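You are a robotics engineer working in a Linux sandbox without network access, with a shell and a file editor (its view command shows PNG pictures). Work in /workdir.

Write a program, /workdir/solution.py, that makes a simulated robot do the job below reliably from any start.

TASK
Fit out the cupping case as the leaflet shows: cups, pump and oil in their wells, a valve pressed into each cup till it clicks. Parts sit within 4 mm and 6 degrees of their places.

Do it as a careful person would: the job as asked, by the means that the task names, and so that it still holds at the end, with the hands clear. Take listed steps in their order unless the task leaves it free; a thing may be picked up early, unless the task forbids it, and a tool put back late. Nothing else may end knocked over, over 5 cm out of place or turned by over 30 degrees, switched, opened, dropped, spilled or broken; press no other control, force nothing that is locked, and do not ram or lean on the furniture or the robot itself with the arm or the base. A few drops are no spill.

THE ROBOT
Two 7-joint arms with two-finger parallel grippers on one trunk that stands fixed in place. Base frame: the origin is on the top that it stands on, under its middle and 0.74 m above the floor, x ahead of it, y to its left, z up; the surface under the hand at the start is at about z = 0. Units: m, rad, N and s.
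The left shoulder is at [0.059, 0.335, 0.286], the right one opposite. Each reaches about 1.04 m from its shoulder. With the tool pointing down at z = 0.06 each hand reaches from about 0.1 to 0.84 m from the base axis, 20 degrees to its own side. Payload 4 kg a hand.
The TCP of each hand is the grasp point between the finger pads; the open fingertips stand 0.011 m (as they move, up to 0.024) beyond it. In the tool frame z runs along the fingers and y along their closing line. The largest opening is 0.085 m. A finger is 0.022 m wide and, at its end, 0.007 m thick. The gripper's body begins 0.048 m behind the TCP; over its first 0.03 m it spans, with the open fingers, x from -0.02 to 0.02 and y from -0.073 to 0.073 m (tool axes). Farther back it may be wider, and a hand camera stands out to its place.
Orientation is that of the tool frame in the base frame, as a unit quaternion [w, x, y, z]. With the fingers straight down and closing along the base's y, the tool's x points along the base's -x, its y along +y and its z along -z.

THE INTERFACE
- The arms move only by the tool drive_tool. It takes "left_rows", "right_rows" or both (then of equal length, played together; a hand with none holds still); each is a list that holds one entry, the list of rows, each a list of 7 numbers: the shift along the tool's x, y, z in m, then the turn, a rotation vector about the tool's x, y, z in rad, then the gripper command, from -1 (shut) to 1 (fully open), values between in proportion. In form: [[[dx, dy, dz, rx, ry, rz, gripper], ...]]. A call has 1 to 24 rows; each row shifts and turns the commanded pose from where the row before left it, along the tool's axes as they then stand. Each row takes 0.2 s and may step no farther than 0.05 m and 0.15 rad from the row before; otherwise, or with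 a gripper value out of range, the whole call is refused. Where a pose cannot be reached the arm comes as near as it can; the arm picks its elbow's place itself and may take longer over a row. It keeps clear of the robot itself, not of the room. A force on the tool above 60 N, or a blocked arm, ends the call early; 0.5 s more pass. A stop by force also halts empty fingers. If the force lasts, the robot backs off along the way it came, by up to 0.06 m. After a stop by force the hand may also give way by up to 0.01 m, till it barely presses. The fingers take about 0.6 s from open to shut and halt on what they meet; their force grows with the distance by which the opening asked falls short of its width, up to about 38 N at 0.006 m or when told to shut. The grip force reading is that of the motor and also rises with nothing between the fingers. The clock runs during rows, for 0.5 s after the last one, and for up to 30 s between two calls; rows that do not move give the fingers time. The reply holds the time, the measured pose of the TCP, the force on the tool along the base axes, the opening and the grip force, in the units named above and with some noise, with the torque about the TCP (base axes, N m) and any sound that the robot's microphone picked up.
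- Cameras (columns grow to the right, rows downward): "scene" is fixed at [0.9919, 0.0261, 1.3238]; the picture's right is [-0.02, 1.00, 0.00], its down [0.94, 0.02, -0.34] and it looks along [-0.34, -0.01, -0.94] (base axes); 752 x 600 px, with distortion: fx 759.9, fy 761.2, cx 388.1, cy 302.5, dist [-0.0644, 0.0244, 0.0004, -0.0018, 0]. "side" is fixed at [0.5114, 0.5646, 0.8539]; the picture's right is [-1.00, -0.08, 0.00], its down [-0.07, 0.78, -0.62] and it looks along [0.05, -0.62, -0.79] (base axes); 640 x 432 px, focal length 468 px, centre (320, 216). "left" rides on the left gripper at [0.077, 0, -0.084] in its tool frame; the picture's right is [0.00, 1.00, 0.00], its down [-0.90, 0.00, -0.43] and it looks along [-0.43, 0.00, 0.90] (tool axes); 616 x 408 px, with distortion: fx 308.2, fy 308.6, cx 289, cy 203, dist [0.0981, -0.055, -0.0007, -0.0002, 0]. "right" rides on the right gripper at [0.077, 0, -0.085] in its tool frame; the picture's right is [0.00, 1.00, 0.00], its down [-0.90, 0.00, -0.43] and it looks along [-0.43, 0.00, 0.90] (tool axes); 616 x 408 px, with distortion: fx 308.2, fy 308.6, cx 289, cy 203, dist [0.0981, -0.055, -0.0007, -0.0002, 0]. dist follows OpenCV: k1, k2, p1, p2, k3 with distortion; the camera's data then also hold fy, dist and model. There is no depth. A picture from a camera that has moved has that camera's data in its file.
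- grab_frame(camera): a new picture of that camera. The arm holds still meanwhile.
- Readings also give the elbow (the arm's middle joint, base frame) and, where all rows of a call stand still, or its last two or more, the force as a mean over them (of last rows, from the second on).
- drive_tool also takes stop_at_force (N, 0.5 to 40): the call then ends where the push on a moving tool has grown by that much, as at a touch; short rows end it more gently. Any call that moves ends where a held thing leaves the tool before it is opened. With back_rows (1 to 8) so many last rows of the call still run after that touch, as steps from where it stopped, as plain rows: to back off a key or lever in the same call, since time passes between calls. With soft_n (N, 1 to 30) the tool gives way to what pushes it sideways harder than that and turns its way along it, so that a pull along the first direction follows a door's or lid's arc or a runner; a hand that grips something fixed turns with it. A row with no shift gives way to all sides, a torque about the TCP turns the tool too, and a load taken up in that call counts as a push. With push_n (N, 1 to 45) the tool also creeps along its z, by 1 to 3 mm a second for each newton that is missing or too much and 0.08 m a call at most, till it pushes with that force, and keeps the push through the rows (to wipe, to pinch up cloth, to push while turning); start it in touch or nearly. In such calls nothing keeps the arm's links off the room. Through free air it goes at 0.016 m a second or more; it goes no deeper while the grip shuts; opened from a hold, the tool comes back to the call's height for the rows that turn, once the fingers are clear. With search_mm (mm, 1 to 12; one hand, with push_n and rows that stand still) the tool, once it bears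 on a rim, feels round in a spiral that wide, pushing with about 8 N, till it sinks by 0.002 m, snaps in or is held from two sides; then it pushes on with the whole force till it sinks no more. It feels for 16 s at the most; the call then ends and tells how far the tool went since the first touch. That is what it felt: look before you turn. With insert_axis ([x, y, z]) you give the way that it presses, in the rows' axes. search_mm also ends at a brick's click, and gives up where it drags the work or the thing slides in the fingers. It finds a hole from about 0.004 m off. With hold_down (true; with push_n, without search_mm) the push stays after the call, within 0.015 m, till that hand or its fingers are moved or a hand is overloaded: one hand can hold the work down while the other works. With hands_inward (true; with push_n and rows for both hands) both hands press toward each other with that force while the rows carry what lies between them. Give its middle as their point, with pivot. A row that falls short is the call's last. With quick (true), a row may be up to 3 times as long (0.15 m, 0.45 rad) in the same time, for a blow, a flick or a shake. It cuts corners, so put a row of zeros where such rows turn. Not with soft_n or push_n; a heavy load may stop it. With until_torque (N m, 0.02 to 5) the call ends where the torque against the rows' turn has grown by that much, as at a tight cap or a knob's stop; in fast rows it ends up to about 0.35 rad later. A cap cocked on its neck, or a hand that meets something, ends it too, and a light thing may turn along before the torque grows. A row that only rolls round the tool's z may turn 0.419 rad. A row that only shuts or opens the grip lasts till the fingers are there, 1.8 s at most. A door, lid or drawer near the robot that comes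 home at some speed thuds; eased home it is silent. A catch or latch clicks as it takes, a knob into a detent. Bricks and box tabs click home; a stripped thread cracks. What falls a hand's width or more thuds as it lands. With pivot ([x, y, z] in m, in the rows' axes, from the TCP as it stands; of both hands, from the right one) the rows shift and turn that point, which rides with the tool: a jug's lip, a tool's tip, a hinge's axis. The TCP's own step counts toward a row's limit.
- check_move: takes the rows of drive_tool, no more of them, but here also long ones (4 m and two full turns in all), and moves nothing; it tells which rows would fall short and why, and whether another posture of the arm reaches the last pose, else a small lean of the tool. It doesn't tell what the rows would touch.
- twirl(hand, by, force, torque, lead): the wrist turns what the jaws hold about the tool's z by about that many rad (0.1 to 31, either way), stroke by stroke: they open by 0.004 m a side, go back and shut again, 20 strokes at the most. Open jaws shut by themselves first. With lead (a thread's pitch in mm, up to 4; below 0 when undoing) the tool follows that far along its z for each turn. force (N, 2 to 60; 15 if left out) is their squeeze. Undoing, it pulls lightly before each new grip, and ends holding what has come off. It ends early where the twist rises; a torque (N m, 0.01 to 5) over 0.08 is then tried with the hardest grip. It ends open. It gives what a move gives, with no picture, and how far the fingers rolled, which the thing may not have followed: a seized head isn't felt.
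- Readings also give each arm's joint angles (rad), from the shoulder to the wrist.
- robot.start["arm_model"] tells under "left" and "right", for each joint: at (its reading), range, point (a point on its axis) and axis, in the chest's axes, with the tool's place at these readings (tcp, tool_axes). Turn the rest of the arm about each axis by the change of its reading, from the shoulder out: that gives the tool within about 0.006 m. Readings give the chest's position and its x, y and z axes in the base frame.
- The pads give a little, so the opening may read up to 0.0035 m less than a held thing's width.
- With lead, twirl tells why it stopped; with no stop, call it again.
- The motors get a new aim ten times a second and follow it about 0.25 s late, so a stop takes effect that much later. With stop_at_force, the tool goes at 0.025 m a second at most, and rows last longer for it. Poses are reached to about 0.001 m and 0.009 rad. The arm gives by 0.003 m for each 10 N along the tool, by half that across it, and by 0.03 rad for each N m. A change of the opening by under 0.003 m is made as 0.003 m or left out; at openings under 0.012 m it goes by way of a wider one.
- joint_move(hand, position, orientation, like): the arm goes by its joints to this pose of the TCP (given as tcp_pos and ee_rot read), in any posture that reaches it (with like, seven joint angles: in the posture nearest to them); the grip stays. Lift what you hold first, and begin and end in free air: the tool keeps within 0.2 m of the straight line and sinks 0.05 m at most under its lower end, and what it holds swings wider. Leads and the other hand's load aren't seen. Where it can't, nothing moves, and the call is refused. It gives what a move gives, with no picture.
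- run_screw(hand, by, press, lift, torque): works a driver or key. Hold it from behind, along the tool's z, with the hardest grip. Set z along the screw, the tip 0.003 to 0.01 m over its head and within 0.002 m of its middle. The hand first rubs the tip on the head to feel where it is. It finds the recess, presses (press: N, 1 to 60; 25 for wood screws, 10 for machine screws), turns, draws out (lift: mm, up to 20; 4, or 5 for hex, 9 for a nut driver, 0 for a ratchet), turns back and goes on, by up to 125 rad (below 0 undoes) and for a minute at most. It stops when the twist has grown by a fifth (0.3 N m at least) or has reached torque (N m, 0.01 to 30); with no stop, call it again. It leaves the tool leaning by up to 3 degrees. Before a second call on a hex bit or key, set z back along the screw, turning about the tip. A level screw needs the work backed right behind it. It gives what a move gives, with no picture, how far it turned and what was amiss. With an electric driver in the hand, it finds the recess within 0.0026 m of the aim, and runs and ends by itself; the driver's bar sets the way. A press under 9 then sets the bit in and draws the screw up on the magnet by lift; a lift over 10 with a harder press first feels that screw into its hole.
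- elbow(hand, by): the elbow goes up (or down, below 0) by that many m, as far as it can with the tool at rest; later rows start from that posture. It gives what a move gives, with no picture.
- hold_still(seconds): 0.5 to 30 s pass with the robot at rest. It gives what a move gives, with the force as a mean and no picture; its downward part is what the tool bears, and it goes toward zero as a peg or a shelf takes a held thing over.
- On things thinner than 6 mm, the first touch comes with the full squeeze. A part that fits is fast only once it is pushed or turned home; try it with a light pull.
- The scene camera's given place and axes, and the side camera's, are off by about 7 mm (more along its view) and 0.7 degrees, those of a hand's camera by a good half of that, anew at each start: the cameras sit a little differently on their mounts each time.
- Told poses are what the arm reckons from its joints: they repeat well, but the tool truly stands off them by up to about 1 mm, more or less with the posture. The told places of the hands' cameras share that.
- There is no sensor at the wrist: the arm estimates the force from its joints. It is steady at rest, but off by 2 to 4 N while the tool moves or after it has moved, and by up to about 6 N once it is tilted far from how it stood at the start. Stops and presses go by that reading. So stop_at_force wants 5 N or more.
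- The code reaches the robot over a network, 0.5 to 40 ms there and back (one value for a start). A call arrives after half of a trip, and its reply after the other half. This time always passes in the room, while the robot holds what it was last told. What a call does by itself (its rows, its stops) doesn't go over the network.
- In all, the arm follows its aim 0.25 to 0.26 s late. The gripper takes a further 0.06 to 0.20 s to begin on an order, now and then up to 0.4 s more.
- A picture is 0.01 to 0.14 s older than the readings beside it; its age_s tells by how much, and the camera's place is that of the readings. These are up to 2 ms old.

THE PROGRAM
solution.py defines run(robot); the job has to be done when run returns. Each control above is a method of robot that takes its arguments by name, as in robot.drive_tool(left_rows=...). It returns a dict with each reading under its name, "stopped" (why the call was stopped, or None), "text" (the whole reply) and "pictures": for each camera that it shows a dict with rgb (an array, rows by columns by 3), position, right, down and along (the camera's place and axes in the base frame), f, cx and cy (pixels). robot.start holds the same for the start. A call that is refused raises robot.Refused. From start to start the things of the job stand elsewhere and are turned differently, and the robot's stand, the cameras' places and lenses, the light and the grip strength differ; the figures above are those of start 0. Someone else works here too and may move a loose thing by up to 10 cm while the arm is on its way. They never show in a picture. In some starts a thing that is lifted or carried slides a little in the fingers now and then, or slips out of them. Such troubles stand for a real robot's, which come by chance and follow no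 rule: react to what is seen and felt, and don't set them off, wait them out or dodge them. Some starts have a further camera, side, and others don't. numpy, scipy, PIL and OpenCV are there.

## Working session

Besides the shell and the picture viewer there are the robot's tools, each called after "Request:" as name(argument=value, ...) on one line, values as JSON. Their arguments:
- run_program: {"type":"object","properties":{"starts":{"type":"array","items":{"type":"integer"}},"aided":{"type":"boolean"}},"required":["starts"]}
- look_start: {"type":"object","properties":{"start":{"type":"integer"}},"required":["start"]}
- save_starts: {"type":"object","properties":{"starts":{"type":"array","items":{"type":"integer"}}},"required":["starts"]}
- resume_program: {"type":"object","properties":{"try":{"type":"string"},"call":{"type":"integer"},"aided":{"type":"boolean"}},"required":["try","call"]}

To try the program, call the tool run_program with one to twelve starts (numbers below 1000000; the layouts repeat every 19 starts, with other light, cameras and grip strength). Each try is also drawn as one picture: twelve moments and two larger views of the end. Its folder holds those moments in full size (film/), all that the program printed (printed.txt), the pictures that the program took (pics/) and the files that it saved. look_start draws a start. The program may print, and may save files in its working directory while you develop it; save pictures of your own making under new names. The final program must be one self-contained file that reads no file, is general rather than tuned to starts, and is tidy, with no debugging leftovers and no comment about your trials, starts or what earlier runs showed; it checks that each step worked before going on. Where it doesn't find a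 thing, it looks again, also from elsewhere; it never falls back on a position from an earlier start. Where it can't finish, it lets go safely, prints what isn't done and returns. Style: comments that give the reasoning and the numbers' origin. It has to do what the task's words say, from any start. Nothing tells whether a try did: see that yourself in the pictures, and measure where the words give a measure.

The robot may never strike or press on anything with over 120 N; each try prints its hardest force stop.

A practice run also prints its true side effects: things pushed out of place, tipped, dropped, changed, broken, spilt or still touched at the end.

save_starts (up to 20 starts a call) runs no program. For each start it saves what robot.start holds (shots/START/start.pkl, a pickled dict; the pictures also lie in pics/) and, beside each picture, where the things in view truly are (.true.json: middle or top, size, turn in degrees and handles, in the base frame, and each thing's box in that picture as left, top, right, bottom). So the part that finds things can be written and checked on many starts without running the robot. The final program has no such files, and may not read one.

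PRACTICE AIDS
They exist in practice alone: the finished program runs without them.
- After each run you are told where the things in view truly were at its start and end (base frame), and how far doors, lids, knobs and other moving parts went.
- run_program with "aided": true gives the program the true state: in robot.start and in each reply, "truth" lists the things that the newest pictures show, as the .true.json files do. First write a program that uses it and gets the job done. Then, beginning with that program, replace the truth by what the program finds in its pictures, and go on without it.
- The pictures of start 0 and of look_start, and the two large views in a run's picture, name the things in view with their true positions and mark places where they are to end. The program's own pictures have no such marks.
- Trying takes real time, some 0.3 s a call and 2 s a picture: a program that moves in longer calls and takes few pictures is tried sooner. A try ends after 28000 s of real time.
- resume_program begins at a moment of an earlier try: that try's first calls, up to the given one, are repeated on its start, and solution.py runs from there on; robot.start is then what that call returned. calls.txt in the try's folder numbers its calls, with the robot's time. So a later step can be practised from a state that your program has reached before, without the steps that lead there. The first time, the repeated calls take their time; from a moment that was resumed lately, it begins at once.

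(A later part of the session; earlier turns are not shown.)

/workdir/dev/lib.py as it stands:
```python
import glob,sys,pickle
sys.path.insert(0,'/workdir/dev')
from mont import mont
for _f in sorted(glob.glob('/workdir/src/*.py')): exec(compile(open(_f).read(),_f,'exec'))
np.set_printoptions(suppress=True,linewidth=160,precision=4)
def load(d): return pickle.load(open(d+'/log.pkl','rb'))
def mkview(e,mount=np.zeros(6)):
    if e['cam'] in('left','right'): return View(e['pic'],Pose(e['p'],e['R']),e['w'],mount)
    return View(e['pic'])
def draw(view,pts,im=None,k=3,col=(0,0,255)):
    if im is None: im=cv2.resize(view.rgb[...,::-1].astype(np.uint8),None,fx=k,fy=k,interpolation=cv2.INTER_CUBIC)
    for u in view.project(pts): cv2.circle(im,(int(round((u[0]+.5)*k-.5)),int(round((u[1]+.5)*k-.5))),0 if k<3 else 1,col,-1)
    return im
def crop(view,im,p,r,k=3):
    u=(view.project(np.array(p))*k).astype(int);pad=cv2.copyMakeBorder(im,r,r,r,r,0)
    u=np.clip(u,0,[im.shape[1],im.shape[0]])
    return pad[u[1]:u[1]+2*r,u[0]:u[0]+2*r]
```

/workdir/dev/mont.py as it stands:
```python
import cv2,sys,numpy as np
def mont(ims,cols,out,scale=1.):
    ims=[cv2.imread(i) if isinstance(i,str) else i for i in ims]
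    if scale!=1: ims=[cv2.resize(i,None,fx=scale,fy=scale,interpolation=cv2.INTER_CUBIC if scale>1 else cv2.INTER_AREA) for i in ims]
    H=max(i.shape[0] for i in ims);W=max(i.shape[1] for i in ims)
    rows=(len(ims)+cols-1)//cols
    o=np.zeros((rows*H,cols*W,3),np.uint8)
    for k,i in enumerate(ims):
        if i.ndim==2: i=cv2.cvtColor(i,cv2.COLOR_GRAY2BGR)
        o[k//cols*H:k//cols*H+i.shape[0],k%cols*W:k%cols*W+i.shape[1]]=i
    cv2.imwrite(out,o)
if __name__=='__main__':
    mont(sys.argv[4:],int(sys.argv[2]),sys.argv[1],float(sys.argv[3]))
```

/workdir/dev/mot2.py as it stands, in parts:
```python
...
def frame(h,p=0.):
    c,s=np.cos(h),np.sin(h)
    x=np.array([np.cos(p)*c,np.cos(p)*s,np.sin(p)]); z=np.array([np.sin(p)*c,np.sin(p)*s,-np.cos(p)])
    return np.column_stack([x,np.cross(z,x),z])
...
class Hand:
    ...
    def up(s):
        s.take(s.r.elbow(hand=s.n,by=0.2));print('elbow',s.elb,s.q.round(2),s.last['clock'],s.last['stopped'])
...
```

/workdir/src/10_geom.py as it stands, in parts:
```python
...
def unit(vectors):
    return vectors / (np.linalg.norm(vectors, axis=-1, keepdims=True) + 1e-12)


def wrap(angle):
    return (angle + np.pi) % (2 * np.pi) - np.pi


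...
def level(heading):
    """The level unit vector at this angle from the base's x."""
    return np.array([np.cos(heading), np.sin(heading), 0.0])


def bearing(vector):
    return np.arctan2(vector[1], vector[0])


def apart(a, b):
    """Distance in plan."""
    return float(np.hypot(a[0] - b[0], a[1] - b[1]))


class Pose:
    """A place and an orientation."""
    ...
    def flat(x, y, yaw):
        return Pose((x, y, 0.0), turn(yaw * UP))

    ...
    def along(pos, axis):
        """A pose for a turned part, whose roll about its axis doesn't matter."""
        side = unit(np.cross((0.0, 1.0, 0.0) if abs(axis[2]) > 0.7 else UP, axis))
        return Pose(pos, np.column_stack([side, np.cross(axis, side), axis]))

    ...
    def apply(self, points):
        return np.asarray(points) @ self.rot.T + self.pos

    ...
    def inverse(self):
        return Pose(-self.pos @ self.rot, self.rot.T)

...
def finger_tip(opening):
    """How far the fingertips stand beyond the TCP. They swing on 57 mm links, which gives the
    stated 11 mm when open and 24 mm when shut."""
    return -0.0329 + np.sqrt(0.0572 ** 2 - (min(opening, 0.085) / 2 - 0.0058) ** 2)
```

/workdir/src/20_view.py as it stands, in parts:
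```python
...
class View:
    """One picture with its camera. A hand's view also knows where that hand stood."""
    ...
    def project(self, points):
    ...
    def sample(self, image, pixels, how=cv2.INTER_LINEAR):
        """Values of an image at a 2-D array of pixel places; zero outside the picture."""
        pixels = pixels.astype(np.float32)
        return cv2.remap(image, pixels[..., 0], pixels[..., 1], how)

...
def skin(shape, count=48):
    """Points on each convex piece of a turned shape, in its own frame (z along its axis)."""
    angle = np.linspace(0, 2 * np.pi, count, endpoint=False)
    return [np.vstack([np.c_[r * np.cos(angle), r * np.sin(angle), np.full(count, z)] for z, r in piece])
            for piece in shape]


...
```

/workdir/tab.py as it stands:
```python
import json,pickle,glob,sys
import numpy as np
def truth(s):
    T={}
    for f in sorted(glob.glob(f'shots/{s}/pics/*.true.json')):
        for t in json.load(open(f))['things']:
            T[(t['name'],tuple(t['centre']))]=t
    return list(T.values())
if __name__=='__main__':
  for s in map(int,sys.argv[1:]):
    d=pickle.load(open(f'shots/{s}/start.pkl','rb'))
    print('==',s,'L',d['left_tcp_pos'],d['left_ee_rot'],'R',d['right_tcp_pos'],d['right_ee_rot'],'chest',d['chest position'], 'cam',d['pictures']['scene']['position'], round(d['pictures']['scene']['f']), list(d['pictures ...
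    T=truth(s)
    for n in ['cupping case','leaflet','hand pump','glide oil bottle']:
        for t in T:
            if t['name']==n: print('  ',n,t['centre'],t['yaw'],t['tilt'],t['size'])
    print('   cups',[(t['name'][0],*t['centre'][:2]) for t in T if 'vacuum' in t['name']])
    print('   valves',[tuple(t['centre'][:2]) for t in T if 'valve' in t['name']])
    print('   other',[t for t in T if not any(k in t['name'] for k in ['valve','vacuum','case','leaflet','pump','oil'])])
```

```bash
cd /workdir && cat > src/30_things.py <<'E'
# ----------------------------------------------------------------------------------------------
# The things of the job. All sizes are in metres and were measured on the things themselves.
# ----------------------------------------------------------------------------------------------

class Kind:
    """A sort of part. Each is a turned shape: convex pieces, given as (height, radius) points."""

    def __init__(self, name, shape, squeeze, tips):
        self.name, self.shape = name, shape
        self.radius = max(r for piece in shape for _, r in piece)
        self.top = max(z for piece in shape for z, _ in piece)
        self.squeeze = squeeze  # by how much less than its width the fingers are told to open
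        self.tips = tips        # height of the fingertips over its foot (the pump's: its axis)


def cup_shape(radius):
    dome = [(0.036 + 0.013 * np.sin(a), 0.0085 + (radius - 0.0085) * np.cos(a))
            for a in np.linspace(0, np.pi / 2, 6)]
    return [[(0.0, radius)] + dome, [(0.049, 0.0085), (0.058, 0.0085)]]


# A squeeze of 3 mm is about 19 N, enough for a plastic cup. Wells are 11.4 mm deep, so fingertips
# 17 mm over a part's foot stay clear of the foam. A valve gets the full grip, because it slips
# once the push exceeds the squeeze; its head begins 7 mm up its stem. The pump's slot is as deep
# as the pump's radius, so the fingertips reach only just past the barrel's widest line.
LARGE = Kind("large cup", cup_shape(0.026), 0.003, 0.017)
MEDIUM = Kind("medium cup", cup_shape(0.0215), 0.003, 0.017)
SMALL = Kind("small cup", cup_shape(0.017), 0.003, 0.017)
VALVE = Kind("valve", [[(0.007, 0.0075), (0.018, 0.0075), (0.0195, 0.006)],
                       [(0.019, 0.004), (0.026, 0.0045)]], 0.015, 0.0095)
OIL = Kind("oil", [[(0.0, 0.015), (0.05, 0.015), (0.057, 0.009)],
                   [(0.059, 0.0095), (0.075, 0.0095)]], 0.004, 0.022)
PUMP = Kind("pump", [[(-0.075, 0.010), (-0.055, 0.010)], [(-0.055, 0.013), (0.05, 0.013)],
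                     [(0.06, 0.013), (0.075, 0.013)]], 0.005, -0.004)
CUPS = (LARGE, MEDIUM, SMALL)

TRAY_TOP = 0.004
RACK_TOP = 0.005    # where a valve's foot stands in its rack

# The case in its own frame: x runs from the large wells toward the lettering.
CASE_HALF = np.array([0.145, 0.110])
CASE_TOP, FOAM_TOP, WELL_FLOOR = 0.022, 0.0204, 0.009
PLAY = 0.0012       # between a part and the wall of its well
CUP_WELLS = [(kind, x, y) for kind, x in zip(CUPS, (-0.094, -0.016, 0.056)) for y in (0.0665, -0.0075)]
OIL_WELL = (OIL, 0.112, 0.0295)
SLOT, SLOT_HALF = np.array([-0.025, -0.0736]), np.array([0.0765, 0.0142])
STEM = 0.007        # a valve is home when its stem is this far down the cup's neck

# The leaflet is a board that leans back; in its frame x points out of its face.
LEAFLET_HALF, LEAFLET_TOP = np.array([0.0965, 0.21]), 0.265


class Part:
    """A part and where it is: the pose of its foot (the pump's: of its middle, z to the knob)."""

    def __init__(self, kind, pose):
        self.kind, self.pose = kind, pose

    def gaps(self, points):
        """Distances of points from the part, each piece taken as a cylinder."""
        local = self.pose.local(points)
        radial = np.hypot(local[:, 0], local[:, 1])
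        return np.min([corner_gap(radial - max(r for _, r in piece),
                                  np.maximum(piece[0][0] - local[:, 2], local[:, 2] - piece[-1][0]))
                       for piece in self.kind.shape], 0)


def corner_gap(*excess):
    """Distance from a block, from how far a point lies beyond each of its faces."""
    excess = np.array(excess)
    return np.linalg.norm(np.maximum(excess, 0), axis=0) + np.minimum(excess.max(0), 0)


def case_gaps(case, points):
    local = case.local(points)
    return corner_gap(*(np.abs(local[:, :2]) - CASE_HALF).T, local[:, 2] - CASE_TOP)


def leaflet_gaps(leaflet, points):
    """Distances from the wedge that the leaflet and its stand fill."""
    x, y, z = leaflet.local(points).T
    face = unit(np.array([LEAFLET_TOP, 2 * LEAFLET_HALF[0]]))
    section = np.maximum.reduce([(x - LEAFLET_HALF[0]) * face[0] + z * face[1],
                                 -x - LEAFLET_HALF[0], z - LEAFLET_TOP])
    return corner_gap(section, np.abs(y) - LEAFLET_HALF[1])


# The places in the leaflet's order, in the case's frame: cups from large to small, the valves,
# the oil, and last the pump with its nozzle toward the large cups.
SEATS = ([Part(kind, Pose((x, y, WELL_FLOOR))) for kind, x, y in CUP_WELLS]
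         + [Part(VALVE, Pose((x, y, WELL_FLOOR + kind.top - STEM))) for kind, x, y in CUP_WELLS]
         + [Part(OIL, Pose((*OIL_WELL[1:], WELL_FLOOR))),
            Part(PUMP, Pose.along((*SLOT, WELL_FLOOR + PUMP.radius), level(0.0)))])
E
cat > src/50_arm.py <<'E'
# ----------------------------------------------------------------------------------------------
# The arms
# ----------------------------------------------------------------------------------------------

class Trouble(Exception):
    """A step did not go as planned."""


class Stance:
    """A pose of the tool with a level closing line. The heading is that of the camera's side and
    is not wrapped, so it tells which way round the wrist is wound; pitch raises that side."""

    def __init__(self, pos, heading, pitch=0.0):
        self.pos, self.heading, self.pitch = np.array(pos, float), heading, pitch

    @property
    def pose(self):
        x = np.cos(self.pitch) * level(self.heading) + np.sin(self.pitch) * UP
        y = level(self.heading - np.pi / 2)
        return Pose(self.pos, np.column_stack([x, y, np.cross(x, y)]))

    def shifted(self, shift):
        return Stance(self.pos + shift, self.heading, self.pitch)

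    def at_height(self, z):
        return self.shifted((z - self.pos[2]) * UP)

    def toward(self, other, share):
        return Stance(self.pos + share * (other.pos - self.pos),
                      self.heading + share * (other.heading - self.heading),
                      self.pitch + share * (other.pitch - self.pitch))


def box_points(low, high, step):
    """Points on the faces of a box."""
    axes = [np.linspace(a, b, int(np.ceil((b - a) / step)) + 1) for a, b in zip(low, high)]
    points = np.stack(np.meshgrid(*axes), -1).reshape(-1, 3)
    return points[((points == low) | (points == high)).any(1)]


# Palm and wrist, the camera's bracket and the boxes on either side, in the tool's frame.
HAND_BODY = np.vstack([box_points(low, high, 0.015) for low, high in (
    ((-0.020, -0.045, -0.078), (0.020, 0.045, -0.048)), ((-0.046, -0.046, -0.300), (0.046, 0.046, -0.078)),
    ((0.046, -0.030, -0.115), (0.100, 0.030, -0.066)), ((-0.072, -0.030, -0.125), (-0.046, 0.030, -0.068)),
    ((0.046, -0.048, -0.210), (0.090, 0.048, -0.130)))])


def hand_points(opening):
    """Points on the hand in the tool's frame. A finger thickens from its tip to its knuckle."""
    gap, tip = opening / 2, finger_tip(opening)
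    stations = (0.0, 0.018, 0.045, 0.058, 0.085)
    outer = (gap + 0.0075, gap + 0.014, gap + 0.032, max(gap + 0.032, 0.05), max(gap + 0.032, 0.062))
    half_width = (0.011, 0.0135, 0.0195, 0.0195, 0.0195)
    back, across, out = (a.ravel() for a in np.meshgrid(
        np.linspace(0, 0.085, 18), np.linspace(-1, 1, 5), np.linspace(0, 1, 4)))
    finger = np.c_[across * np.interp(back, stations, half_width),
                   gap + out * (np.interp(back, stations, outer) - gap), tip - back]
    return np.vstack([finger, finger * (1, -1, 1), HAND_BODY])


class Arm:
    UPPER, FORE, HAND = 0.4208, 0.3143, 0.309  # shoulder to elbow to wrist to TCP (arm model)
    WIDEST = 0.085
    STEP, TWIST = 0.035, 0.135                 # per row, safely inside the limits of drive_tool
    TOUCH = 6.0                                # N; the force reading alone wanders by up to 4

    def __init__(self, robot, name):
        self.robot, self.name = robot, name
        self.side = 1 if name == "left" else -1
        joints = robot.start["arm_model"][name]["point"]
        self.shoulder = robot.start["chest position"] + np.array([*joints[0][:2], joints[1][2]])
        self.mount = np.zeros(6)
        self.asked = self.WIDEST
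        self.load = None    # the Part in the fingers, in the tool's frame
        self.sounds = []
        self.read(robot.start)
        self.adopt()

    def read(self, reply):
        w, x, y, z = reply[self.name + "_ee_rot"]
        self.pose = Pose(reply[self.name + "_tcp_pos"], Rotation.from_quat((x, y, z, w)).as_matrix())
        self.force = np.array(reply[self.name + "_force"])
        self.opening = reply[self.name + "_opening"]
        self.grip_force = reply[self.name + "_grasp_force"]
        self.joints = reply[self.name + "_joint angles"]
        self.elbow = np.array(reply[self.name + "_elbow"])
        if reply.get("heard"):
            self.sounds.append(str(reply["heard"]))

    def adopt(self):
        """Count further rows from the measured pose. (Rows chain from the commanded one, which
        the robot doesn't tell; so it is kept here.)"""
        self.command = self.pose
        wound = self.azimuth(self.pose.pos) - self.side * self.joints[6]
        heading = wound + wrap(bearing(self.pose.rot[:, 1]) + np.pi / 2 - wound)
        self.stance = Stance(self.pose.pos, heading, np.arcsin(self.pose.rot[2, 0]))

    def azimuth(self, pos):
        return bearing(pos - self.shoulder)

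    def strain(self, stance):
        """0 for an easy stance, rising toward the joints' limits, infinite close to them.
        The elbow is taken to stand straight up, as it must to clear the leaflet."""
        pose = stance.pose
        reach = pose.pos - self.HAND * pose.axis - self.shoulder
        length, azimuth = np.linalg.norm(reach), bearing(reach)
        if not 0.258 < length < 0.69:   # the elbow folds to 0.243 and stretches to 0.735
            return np.inf
        lift = np.arcsin(reach[2] / length) + np.arccos(
            (self.UPPER ** 2 + length ** 2 - self.FORE ** 2) / (2 * self.UPPER * length))
        forearm = unit(reach - self.UPPER * (np.cos(lift) * level(azimuth) + np.sin(lift) * UP))
        hinge = unit(np.cross(forearm, pose.axis))
        bend = np.arccos(forearm @ pose.axis)
        roll = np.arccos(np.clip(hinge @ level(azimuth + np.pi / 2), -1, 1))
        wound = stance.heading - azimuth
        twist = wound + wrap(np.arctan2(np.cross(hinge, pose.rot[:, 1]) @ pose.axis, -hinge @ pose.rot[:, 1]) - wound)
        # Each measure with the value from which it counts and the one that it may not reach.
        shares = [(value - easy) / (limit - easy) for value, easy, limit in (
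            (length, 0.62, 0.69), (length, 0.30, 0.258), (bend, 1.7, 1.98), (bend, 0.4, 0.15),
            (roll, 0.5, 1.3), (abs(twist), 1.2, 2.6), (abs(azimuth), 1.6, 2.0))]
        return np.inf if max(shares) >= 1 else float(np.sum(np.maximum(shares, 0) ** 2))

    def drive(self, rows, **options):
        """Play up to 24 rows; tell whether they ran to their end."""
        grip = float(np.clip(2 * self.asked / self.WIDEST - 1, -1, 1))
        reply = self.robot.drive_tool(**{self.name + "_rows": [[[*map(float, row), grip] for row in rows]]}, **options)
        self.read(reply)
        return not reply["stopped"] and not any("out of reach" in key for key in reply)

    def follow(self, stances, step=STEP, **options):
        """Go through these stances in straight lines; tell whether the tool got to the last."""
        way, last = [], self.stance
        for stance in stances:
            count = int(np.ceil(max(np.linalg.norm(stance.pos - last.pos) / step, 1e-6,
                                    np.hypot(stance.heading - last.heading, stance.pitch - last.pitch) / self.TWIST)))
            way += [last.toward(stance, (k + 1) / count) for k in range(count)]
            last = stance
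        for first in range(0, len(way), 24):
            batch = way[first:first + 24]
            poses = [self.command] + [stance.pose for stance in batch]
            steps = [a.inverse() @ b for a, b in zip(poses, poses[1:])]
            if not self.drive([[*s.pos, *Rotation.from_matrix(s.rot).as_rotvec()] for s in steps], **options):
                self.adopt()
                return False
            self.command, self.stance = poses[-1], batch[-1]
        return True

    def move(self, *stances, step=STEP):
        """A move through free air, on which nothing should happen."""
        arrived = self.follow(stances, step)
        if self.load and not self.holding():
            raise Trouble(f"the {self.load.kind.name} slipped from the fingers")
        if not arrived:
            raise Trouble(f"the {self.name} arm was stopped on its way")

    def settle(self, stance, within=0.0004):
        """Go to a stance and take out the millimetre by which the arm tends to miss it."""
        self.move(stance)
        for _ in range(3):
            if np.linalg.norm(self.pose.pos - stance.pos) < within:
                break
            self.adopt()
            self.move(stance)

    def feel(self, stance, step=0.005):
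        """Go slowly toward a stance and stop at a touch; tell whether there was one."""
        return not self.follow([stance], step, stop_at_force=self.TOUCH)

    def grip(self, opening):
        self.asked = float(np.clip(opening, 0, self.WIDEST))
        self.drive([np.zeros(6)] * 2)

    def holding(self):
        """Empty fingers close to the opening asked; a part keeps them near its own width."""
        kind = self.load.kind
        return abs(self.opening - 2 * kind.radius) < 0.0035 and self.opening > self.asked + 0.4 * kind.squeeze

    def look(self):
        picture = self.robot.grab_frame(camera=self.name)["pictures"][self.name]
        return View(picture, self.pose, self.opening, self.mount)

    def rest(self):
        """Out to its own side and high, where it hides nothing and is in nobody's way."""
        azimuth = 0.55 * self.side
        return Stance(self.shoulder * (1, 1, 0) + 0.40 * level(azimuth) + 0.38 * UP, azimuth)

    def unfold(self):
        """From the start posture, which may have the shoulder flipped over and the wrist wound up,
        go to rest with the elbow straight up. A joint move may sink by 0.05 m, so it begins well
        above the leaflet."""
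        rest = self.rest()
        self.follow([self.stance.at_height(rest.pos[2])])
        x, y, z, w = Rotation.from_matrix(rest.pose.rot).as_quat()
        try:
            self.read(self.robot.joint_move(hand=self.name, position=rest.pos.tolist(), orientation=[w, x, y, z],
                                            like=[-0.55, 0.2, 0.0, 1.45, 0.0, 1.5, 0.0]))
            self.adopt()
        except self.robot.Refused:
            self.move(rest)
            self.read(self.robot.elbow(hand=self.name, by=0.2))
E
cat > src/60_plan.py <<'E'
# ----------------------------------------------------------------------------------------------
# Choosing how to hold a part and which way to carry it
# ----------------------------------------------------------------------------------------------

class Room:
    """What the hands have to keep clear of."""

    def __init__(self, arms):
        self.case = self.leaflet = None
        self.loose = []     # Parts outside the case, in the base frame
        self.placed = {}    # for each filled seat the Part in it, in the case's frame
        # The posts under the two shoulders and the one under the robot's middle.
        self.posts = [arm.shoulder for arm in arms] + [np.array([0.0, 0.0, 1.0])]

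    def in_case(self, part):
        return Part(part.kind, self.case @ part.pose)

    def parts(self):
        return self.loose + [self.in_case(part) for part in self.placed.values()]

    def clearance(self, points, parts, with_case=True):
        """The least distance of these points from anything. The leaflet's place is known less
        well than the rest, so it gets 1 cm more room."""
        low = points[points[:, 2] < 0.13]
        gaps = [0.05, leaflet_gaps(self.leaflet, points).min() - 0.01]
        gaps += [corner_gap(np.hypot(*(points - post)[:, :2].T) - 0.05, points[:, 2] - post[2] - 0.05).min()
                 for post in self.posts if apart(post, points[0]) < 0.3]
        if len(low):
            gaps += [part.gaps(low).min() for part in parts if apart(part.pose.pos, low[0]) < 0.22]
            if with_case:
                gaps.append(case_gaps(self.case, low).min())
        return min(gaps)

    def route(self, arm, goal):
        """Stances that lead to the goal: up or down to the lowest height at which all is clear,
        round the shoulder at that height, and down."""
        start = arm.stance
        body = hand_points(max(arm.opening, arm.asked))
        if arm.load:
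            body = np.vstack([body] + [arm.load.pose.apply(points) for points in skin(arm.load.kind.shape, 12)])
            body = np.vstack([body, arm.load.pose.pos])
        ends = np.array([(apart(s.pos, arm.shoulder), arm.azimuth(s.pos), s.heading, s.pitch) for s in (start, goal)])
        count = int(max(apart(start.pos, goal.pos) / 0.03, abs(goal.heading - start.heading) / 0.13)) + 2
        parts = self.parts()
        for height in np.r_[np.arange(goal.pos[2], 0.38, 0.01), 0.38]:
            way = [Stance(arm.shoulder + radius * level(azimuth), heading, pitch).at_height(height)
                   for radius, azimuth, heading, pitch in np.linspace(*ends, count)]
            if all(self.clearance(stance.pose.apply(body), parts) > 0.012 for stance in way):
                return way + [goal]
        raise Trouble(f"there is no clear way for the {arm.name} arm")


class Grip:
    """A way to hold a part: with which arm and pitch, and for the pump how far off its middle and
    which way round."""
    ROOM = 0.007    # between each open finger and the part
    EASE = 0.003    # by how much each finger lets go

    def __init__(self, arm, kind, pitch, offset=0.0, flipped=False):
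        self.arm, self.kind, self.pitch, self.offset, self.flipped = arm, kind, pitch, offset, flipped

    def headings(self, pose):
        """The headings at which a part at this pose can be held so."""
        azimuth = self.arm.azimuth(pose.pos)
        if self.kind is PUMP:
            return [azimuth + wrap(bearing(pose.axis) + np.pi * self.flipped - azimuth)]
        return azimuth + np.linspace(-2.4, 2.4, 25)

    def stance(self, pose, heading):
        """The tool's stance round a part at this pose. Pitched, the fingertips' low corner keeps
        its height and the part is taken nearer to it, so that the pads cover as much of it."""
        stance = Stance(pose.pos, heading, self.pitch)
        toward_low = min(0.005, 0.012 * abs(self.pitch))
        on_tips = np.array([-np.sign(self.pitch) * toward_low, 0.0, finger_tip(2 * self.kind.radius)])
        height = self.kind.tips + (0.011 - toward_low) * abs(np.sin(self.pitch))
        return stance.shifted(height * UP + self.offset * pose.axis - stance.pose.rot @ on_tips)

    def best(self, room, pose, parts, placing, usual=None):
        """The cheapest stance round a part at this pose, and its cost."""
        body = hand_points(2 * (self.kind.radius + (self.EASE if placing else self.ROOM)))
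        options = []
        for heading in self.headings(pose):
            stance = self.stance(pose, heading)
            strain = max(self.arm.strain(stance), self.arm.strain(stance.at_height(LOOK_HEIGHT)))
            options.append((strain + (0 if usual is None else 0.1 * abs(heading - usual)), stance))
        least, chosen = np.inf, None
        for cost, stance in sorted(options, key=lambda option: option[0]):
            if cost >= least:
                break
            gap = room.clearance(stance.pose.apply(body), parts, with_case=not placing)
            cost += 4 * max(0, 1 - gap / 0.014) ** 2 if gap > 0.001 else np.inf
            if cost < least:
                least, chosen = cost, stance
        return least, chosen


LOOK_HEIGHT = 0.125  # of the TCP: the fingertips clear a valve on its cup, the tallest thing


def grips(arms, kind):
    """The ways to hold a kind of part, each with its cost, plain ones first."""
    if kind is PUMP:
        ways = [(3 * abs(pitch) + 20 * abs(offset), Grip(arm, kind, pitch, offset, flipped))
                for arm in arms for pitch in (0.0, 0.13, -0.13) for offset in (0.0, 0.012, -0.012, -0.025)
                for flipped in (False, True)]
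    else:
        ways = [(3 * abs(pitch), Grip(arm, kind, pitch))
                for arm in arms for pitch in (0.0, 0.12, 0.24, 0.36, -0.12, -0.24, -0.36, -0.46)]
    return sorted(ways, key=lambda way: way[0])


def choose_grip(room, arms, busy, part, goal):
    """The grip that best suits both taking the part and setting it down at the goal, and the
    stance for taking it. Changing arms costs a little, so that one arm does a run of parts."""
    others = [other for other in room.parts() if other is not part]
    least, chosen = np.inf, None
    for cost, grip in grips(arms, part.kind):
        cost += 0.5 * (grip.arm is not busy)
        if cost < least:
            taking, stance = grip.best(room, part.pose, others, False)
            if cost + taking < least:
                cost += taking + grip.best(room, goal, others, True)[0]
                if cost < least:
                    least, chosen = cost, (grip, stance)
    if chosen is None:
        raise Trouble(f"no arm can take the {part.kind.name} to its place")
    return chosen
E
cat > /tmp/a.py <<'E'
exec(open('/workdir/dev/lib.py').read())
sys.path.insert(0,'/workdir');from tab import truth
import time
KN={'large':LARGE,'medium':MEDIUM,'small':SMALL,'cup valve':VALVE,'oil':OIL,'pump':PUMP}
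def tpart(t):
    for k,K in KN.items():
        if k in t['name']:
            return Part(K,Pose.along(t['centre'],level(np.radians(t['yaw']))) if K is PUMP else Pose([*t['centre'][:2],t['foot_top_z'][0]]))
class R: pass
for s in range(19):
    if s==3: continue
    r=R();r.start=pickle.load(open(f'shots/{s}/start.pkl','rb'));arms=[Arm(r,'right'),Arm(r,'left')];room=Room(arms)
    T=truth(s)+truth(s+19)+(truth(41) if s==3 else [])
    for t in T:
        if 'case' in t['name']: room.case=Pose.flat(*t['centre'][:2],np.radians(t['yaw']))
        elif 'leaflet' in t['name']: room.leaflet=Pose.flat(*t['centre'][:2],np.radians(t['yaw']-90))
        else:
            p=tpart(t)
            if not any(apart(p.pose.pos,q.pose.pos)<.01 for q in room.loose): room.loose.append(p)
    if room.leaflet is None: room.leaflet=Pose.flat(.18,0,0.05)
    busy=arms[0];out=[];t0=time.time()
    for seat in SEATS:
        c=[p for p in room.loose if p.kind is seat.kind]
        if not c: out.append('none');continue
        part=c[0];goal=room.case@seat.pose
        try: g,st=choose_grip(room,arms,busy,part,goal)
        except Trouble as e: out.append('FAIL');continue
        room.loose.remove(part)
        c2,s2=g.best(room,goal,room.parts(),True)
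        g1=room.clearance(st.pose.apply(hand_points(2*(g.kind.radius+.007))),room.parts());g2=room.clearance(s2.pose.apply(hand_points(2*(g.kind.radius+.003))),room.parts(),False)
        out.append('%s%s%s[%d,%d]'%(g.arm.name[0].upper(),'%+d'%round(np.degrees(g.pitch)) if g.pitch else '','o%d'%(g.offset*1e3) if g.offset else '',g1*1e3,g2*1e3)+('tw%.1f,%.1f'%(st.heading-g.arm.azimuth(st.pos),s2.heading-g.arm.azimuth(s2.pos)) if seat.kind is PUMP else ''));busy=g.arm
        room.placed[seat]=seat
    print(s,' '.join(out),'%.1fs'%(time.time()-t0))
E
python3 /tmp/a.py
```

```text
Traceback (most recent call last):
  File "/tmp/a.py", line 19, in <module>
    if not any(apart(p.pose.pos,q.pose.pos)<.01 for q in room.loose): room.loose.append(p)
           ~~~^^^^^^^^^^^^^^^^^^^^^^^^^^^^^^^^^^^^^^^^^^^^^^^^^^^^^^
  File "/tmp/a.py", line 19, in <genexpr>
    if not any(apart(p.pose.pos,q.pose.pos)<.01 for q in room.loose): room.loose.append(p)
                     ^^^^^^
AttributeError: 'NoneType' object has no attribute 'pose'
```

```bash
cd /workdir && python3 - <<'E'
from tab import truth
import collections
c=collections.Counter()
for s in range(38):
    for t in truth(s):
        c[t['name']]+=1
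        if not any(k in t['name'] for k in ['cup valve','vacuum','case','leaflet','pump','oil']) and c[t['name']]<3: print(s,t)
print(c)
E
sed -i 's/if not any(apart(p.pose.pos/if p and not any(apart(p.pose.pos/' /tmp/a.py; python3 /tmp/a.py
```

```text
2 {'name': 'valve tray', 'centre': [0.471, 0.194, 0.007], 'size': [0.18, 0.29, 0.013], 'yaw': 100.0, 'tilt': 0, 'foot_top_z': [0.0, 0.013], 'box': [272, 120, 398, 173]}
5 {'name': 'cup tray', 'centre': [0.61, -0.192, 0.006], 'size': [0.18, 0.26, 0.012], 'yaw': 136.0, 'tilt': 0, 'foot_top_z': [0.0, 0.012], 'box': [148, 268, 307, 376]}
6 {'name': 'valve tray', 'centre': [0.452, 0.278, 0.007], 'size': [0.18, 0.29, 0.013], 'yaw': 92.0, 'tilt': 0, 'foot_top_z': [0.0, 0.013], 'box': [360, 270, 536, 427]}
8 {'name': 'cup tray', 'centre': [0.481, -0.289, 0.006], 'size': [0.18, 0.26, 0.012], 'yaw': 82.0, 'tilt': 0, 'foot_top_z': [0.0, 0.012], 'box': [108, 256, 286, 420]}
Counter({'cup valve': 228, 'large vacuum cup': 76, 'medium vacuum cup': 76, 'small vacuum cup': 76, 'cupping case': 38, 'hand pump': 38, 'glide oil bottle': 37, 'leaflet': 24, 'valve tray': 8, 'cup tray': 7})
0 R[43,50] R+14[12,29] R[23,38] R[21,12] R+7[42,30] R+14[50,16] R+7[15,4] R+7[15,4] R+7[14,4] R+7[14,4] R+7[21,4] R+7[14,4] R[16,16] Ro-25[50,5]tw-0.5,1.9 2.8s
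1 R[18,50] R+14[12,14] R[19,33] R[18,12] R+7[43,26] R+14[50,15] R+7[14,4] R+7[17,4] R+7[15,4] R+7[15,4] R+7[22,4] R+7[17,4] R[43,21] Ro-25[50,5]tw-0.3,1.7 2.6s
2 R[19,50] R[15,18] R[22,15] R[14,11] R[42,20] R[50,16] R+14[15,4] R+14[15,4] L+7[15,4] L+7[21,4] L-7[14,4] L+7[16,4] L[23,14] Ro-25[50,5]tw-0.8,-2.0 2.2s
4 R[42,47] R+14[11,19] R[20,32] R+7[15,12] R+7[42,15] R+14[50,13] R+7[16,4] R+7[18,4] R+7[15,4] R+7[16,4] R+7[22,4] R+7[16,4] R[14,15] Ro-25[50,5]tw-0.3,-1.4 2.5s
5 R[17,50] R+7[18,33] R[17,16] R[17,13] R[50,21] R[50,14] R+7[15,4] R-21[3,4] R+7[14,4] FAIL FAIL FAIL FAIL FAIL 2.2s
6 R-7[13,50] R[14,19] R[33,26] R[15,10] R[39,30] R[50,15] L+7[14,4] L+7[23,4] L+7[15,4] L+7[20,4] L+7[16,4] L+7[22,4] L[37,15] Lo-25[50,5]tw0.1,0.3 1.8s
7 R[18,32] R+7[17,17] R[22,28] R[22,12] R[50,21] R[50,14] R+7[14,4] R+7[14,4] R+7[15,4] R+7[15,4] R+7[24,4] R+7[18,4] R[14,21] Ro-25[50,5]tw-0.6,-1.5 2.3s
8 R[17,50] R[17,14] R[20,18] R[19,13] R[40,15] R[50,13] L-7[15,4] L+7[22,4] L+7[14,4] L+7[20,4] L+7[16,4] L-7[14,4] L[50,18] Lo-25[50,5]tw0.1,-2.1 1.8s
9 R[16,50] R+7[14,18] R[14,28] R[22,12] R[48,22] R+7[50,13] R+7[13,4] R+7[15,4] R+7[14,4] R+7[15,4] R+14[17,4] R+7[13,4] R[27,19] R+7o12[10,1]tw-0.7,-1.6 2.0s
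10 R[16,50] R[22,18] R[19,18] R[20,12] R[44,21] R[50,14] R+7[15,4] R+7[16,4] R+14[14,4] R+7[15,4] L+7[14,4] L-7[17,4] L[19,16] Lo-25[50,5]tw0.2,0.5 2.2s
11 R[15,50] R+14[13,16] R[19,14] R[18,11] R+7[42,19] R+14[50,14] R+7[14,4] R+7[20,4] R+7[14,4] R+7[18,4] R+7[24,4] R+7[14,4] R+7[21,20] Lo-25[50,5]tw-1.4,1.4 2.6s
12 R[17,35] R[23,26] R[16,19] R[16,12] R[50,18] R[50,12] R+7[14,4] R+7[15,4] R+7[14,4] R+7[15,4] R+7[18,4] R-14[8,4] R[45,17] Ro-25[13,5]tw2.5,0.2 2.0s
13 R[17,50] R+14[13,30] R[21,23] R[20,11] R+7[43,14] R+14[50,14] R+7[14,4] R+7[14,4] R+7[15,4] R+7[14,4] R+7[20,4] R+7[15,4] R[20,19] Ro-25[50,5]tw-0.5,-2.3 2.6s
14 R[17,50] R[15,19] R[18,17] R[16,12] R[39,21] R[50,15] L+7[14,4] L+7[22,4] L+7[14,4] L+7[21,4] L-7[16,4] L+7[17,4] L[50,18] Lo-25[50,5]tw0.1,-0.8 1.7s
15 R[14,50] R+21[10,14] R[21,17] R[21,12] R+14[44,22] R+14[50,21] R+7[14,4] R+7[14,4] R+7[15,4] R+7[16,4] R+7[18,4] R+7[14,4] R[42,15] Ro-25[50,5]tw-0.7,-0.2 2.6s
16 R[16,38] R+14[13,21] R[19,34] R[18,12] R+7[42,18] R+14[50,14] R+7[14,4] R+7[18,4] R+7[15,4] R+7[16,4] R+7[22,4] R+7[17,4] R[25,13] Ro-25[50,5]tw-0.4,-1.4 2.4s
17 R[18,50] R+14[16,31] R[15,17] R[15,12] R[50,14] R+7[39,14] R+7[15,4] R+7[15,4] R+7[14,4] R-7[19,4] R+7[21,4] R+7[14,4] R+7[18,14] R-7o-25[50,3]tw2.7,-0.3 2.6s
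18 R[18,50] R+14[12,19] R[18,35] R[17,13] R+7[43,20] R+7[50,12] R+7[15,4] R+7[15,4] R+7[14,4] R+7[14,4] R+7[21,4] R+7[14,4] R[35,15] Ro-25[50,5]tw-0.4,-1.3 2.5s
```

```bash
cd /workdir && python3 - <<'E'
import re
s=open('src/60_plan.py').read()
s=s.replace("""        body = hand_points(2 * (self.kind.radius + (self.EASE if placing else self.ROOM)))
""","""        body = hand_points(2 * (self.kind.radius + (self.EASE if placing else self.ROOM)))
        parts = [part for part in parts if apart(part.pose.pos, pose.pos) > 0.008]  # not a valve's own cup
""")
open('src/60_plan.py','w').write(s)
E
cat > /tmp/b.py <<'E'
exec(open('/workdir/dev/lib.py').read())
for off in (0,.012,-.012,-.02,-.025,-.03,.02):
    g=Grip(None,PUMP,0.,off);st=g.stance(SEATS[-1].pose,0.).shifted(.004*UP);B=hand_points(.032);P=st.pose.apply(B)
    G=np.array([p.gaps(P) for p in SEATS[:-1]]);i,j=np.unravel_index(G.argmin(),G.shape);print(off,G.min().round(4),SEATS[i].kind.name,B[j],P[j])
E
python3 /tmp/b.py; grep -l leaflet shots/{5,24}/pics/*.true.json; python3 tab.py 5 24 | grep -v cups
```

```text
0 0.0033 medium cup [ 0.0086 -0.0413 -0.0116] [-0.0164 -0.0323  0.0575]
0.012 0.0034 medium cup [ 0.     -0.0413 -0.0116] [-0.013  -0.0323  0.0575]
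-0.012 0.0035 medium cup [ 0.0173 -0.0413 -0.0116] [-0.0197 -0.0323  0.0575]
-0.02 0.0051 medium cup [ 0.0184 -0.0447 -0.0166] [-0.0266 -0.0289  0.0625]
-0.025 0.0067 medium cup [ 0.0184 -0.0447 -0.0166] [-0.0316 -0.0289  0.0625]
-0.03 0.0058 large cup [-0.0184 -0.0447 -0.0166] [-0.0734 -0.0289  0.0625]
0.02 0.0034 medium cup [-0.0086 -0.0413 -0.0116] [-0.0136 -0.0323  0.0575]
== 5 L [0.5091, 0.1895, 0.2673] [0.001, 0.0, 1.0, -0.001] R [0.4805, -0.2526, 0.2853] [0.0, 0.0, 1.0, 0.001] chest [-0.0001, -0.0, 0.2858] cam [ 0.7597 -0.0772  0.985 ] 640 ['scene', 'right', 'left', 'side']
   cupping case [0.409, -0.015, 0.011] -115.0 0 [0.29, 0.22, 0.022]
   hand pump [0.149, 0.173, 0.017] -138.0 5 [0.15, 0.026, 0.026]
   glide oil bottle [0.138, 0.082, 0.042] -136.0 0 [0.03, 0.03, 0.075]
   valves [(0.318, 0.211), (0.284, 0.182), (0.285, 0.249), (0.251, 0.219), (0.251, 0.286), (0.218, 0.256)]
   other [{'name': 'cup tray', 'centre': [0.61, -0.192, 0.006], 'size': [0.18, 0.26, 0.012], 'yaw': 136.0, 'tilt': 0, 'foot_top_z': [0.0, 0.012], 'box': [148, 268, 307, 376]}]
== 24 L [0.4388, 0.1393, 0.2442] [0.0, -0.001, 1.0, -0.001] R [0.4206, -0.1866, 0.3295] [0.001, 0.001, 1.0, 0.0] chest [-0.0002, 0.0001, 0.2859] cam [0.8045 0.26   1.3245] 760 ['scene', 'right', 'left', 'side']
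   cupping case [0.409, -0.015, 0.011] -115.0 0 [0.29, 0.22, 0.022]
   hand pump [0.149, 0.173, 0.017] -138.0 5 [0.15, 0.026, 0.026]
   glide oil bottle [0.138, 0.082, 0.042] -136.0 0 [0.03, 0.03, 0.075]
   valves [(0.318, 0.211), (0.284, 0.182), (0.285, 0.249), (0.251, 0.219), (0.251, 0.286), (0.218, 0.256), (0.21, 0.182)]
   other []
```

```bash
cd /workdir && python3 - <<'E'
s=open('src/30_things.py').read()
a=s.index('    def gaps(self, points):');b=s.index('def corner_gap')
s=s[:a]+'''    def gaps(self, points):
        """Distances of points from the part; below zero inside it."""
        local = self.pose.local(points)
        z, r = local[:, 2], np.hypot(local[:, 0], local[:, 1])
        heights, radii = self.kind.profile
        beside = np.maximum(r[:, None] - radii, 0)
        inside = r < np.interp(z, heights, radii, left=0, right=0)
        return np.where(inside, -0.001, np.sqrt(((z[:, None] - heights) ** 2 + beside ** 2).min(1)))


'''+s[b:]
s=s.replace('''        self.radius = max(r for piece in shape for _, r in piece)
        self.top = max(z for piece in shape for z, _ in piece)
''','''        corners = np.array(sorted((point for piece in shape for point in piece), key=lambda point: point[0]))
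        self.top, self.radius = corners.max(0)
        heights = np.linspace(corners[0, 0], self.top, 40)
        self.profile = heights, np.interp(heights, *corners.T)
''')
open('src/30_things.py','w').write(s)
E
python3 /tmp/b.py
cat >> dev/lib.py <<'E'
sys.path.insert(0,'/workdir');from tab import truth
KN={'large':LARGE,'medium':MEDIUM,'small':SMALL,'cup valve':VALVE,'oil':OIL,'pump':PUMP}
def tpart(t):
    for k,K in KN.items():
        if k in t['name']:
            p=Part(K,Pose.along(t['centre'],level(np.radians(t['yaw']))) if K is PUMP else Pose([*t['centre'][:2],t['foot_top_z'][0]]));p.t=t
            return p
def tget(T,key):
    for t in T:
        if key in t['name']: return Pose.flat(*t['centre'][:2],np.radians(t['yaw']-(90 if key=='leaflet' else 0)))
def start(s): return pickle.load(open(f'/workdir/shots/{s}/start.pkl','rb'))
def sview(d,cam):
    if cam in('left','right'):
        w,x,y,z=d[cam+'_ee_rot'];return View(d['pictures'][cam],Pose(d[cam+'_tcp_pos'],Rotation.from_quat((x,y,z,w)).as_matrix()),d[cam+'_opening'])
    return View(d['pictures'][cam])
E
cat > /tmp/b.py <<'E'
exec(open('/workdir/dev/lib.py').read())
out=[]
print({s:(tget(truth(s)+truth(s+19),'leaflet') is not None) for s in range(19)})
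for s,cam in ((0,'side'),(4,'scene'),(20,'scene'),(19,'scene'),(8,'side'),(18,'scene')):
    L=tget(truth(s%19)+truth(s%19+19),'leaflet')
    if L is None or cam not in start(s)['pictures']: continue
    v=sview(start(s),cam);u,w=np.meshgrid(np.linspace(-.25,.25,500),np.linspace(1.1,-.1,394))
    P=np.stack([.0965-.193*w,u,.265*w],-1);im=v.sample(v.rgb,v.project(L.apply(P)))[...,::-1].astype(np.uint8).copy()
    cv2.rectangle(im,(40,33),(460,361),(0,255,0),1);out.append(im)
mont(out,3,'v/a.png')
E
python3 /tmp/b.py
```

```text
0 0.0077 medium cup [ 0.0086 -0.0413 -0.0116] [-0.0164 -0.0323  0.0575]
0.012 0.0078 medium cup [ 0.     -0.0413 -0.0116] [-0.013  -0.0323  0.0575]
-0.012 0.0079 medium cup [ 0.0173 -0.0413 -0.0116] [-0.0197 -0.0323  0.0575]
-0.02 0.0097 medium cup [ 0.0173 -0.0413 -0.0116] [-0.0277 -0.0323  0.0575]
-0.025 0.0119 medium cup [ 0.0173 -0.0413 -0.0116] [-0.0327 -0.0323  0.0575]
-0.03 0.0112 large cup [-0.0173 -0.0413 -0.0116] [-0.0723 -0.0323  0.0575]
0.02 0.0077 medium cup [-0.0086 -0.0413 -0.0116] [-0.0136 -0.0323  0.0575]
{0: True, 1: True, 2: False, 3: True, 4: True, 5: False, 6: False, 7: True, 8: False, 9: True, 10: True, 11: True, 12: True, 13: True, 14: False, 15: True, 16: True, 17: True, 18: True}
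```

View /workdir/v/a.png

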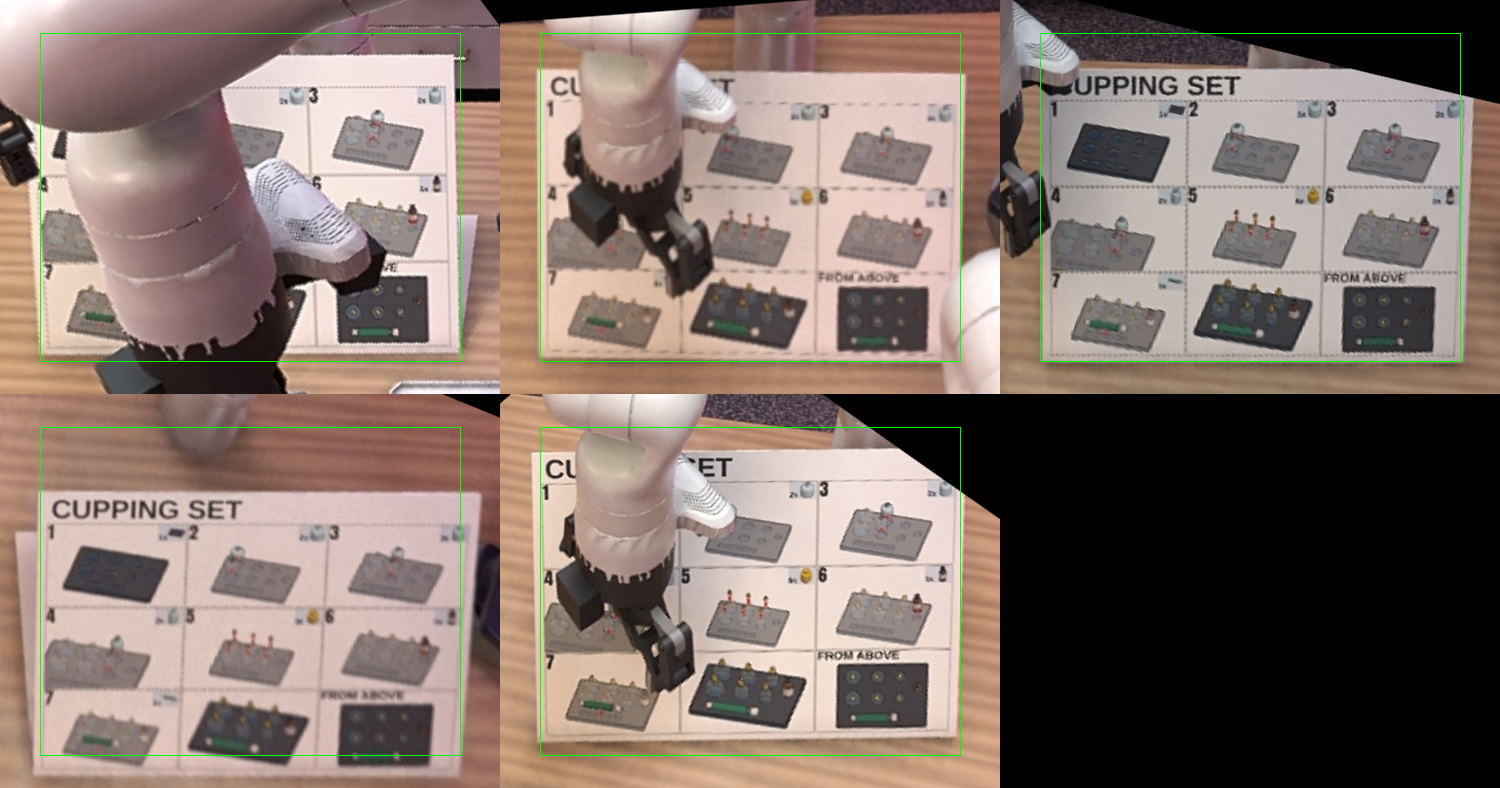

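```bash
cd /workdir && sed -i 's/\.0965-\.193\*w/.0965-.134*w/; s/np.linspace(1.1,-.1,394)/np.linspace(1.1,-.1,360)/; s/(40,33),(460,361)/(40,30),(460,330)/' /tmp/b.py && python3 /tmp/b.py
```

```text
{0: True, 1: True, 2: False, 3: True, 4: True, 5: False, 6: False, 7: True, 8: False, 9: True, 10: True, 11: True, 12: True, 13: True, 14: False, 15: True, 16: True, 17: True, 18: True}
```

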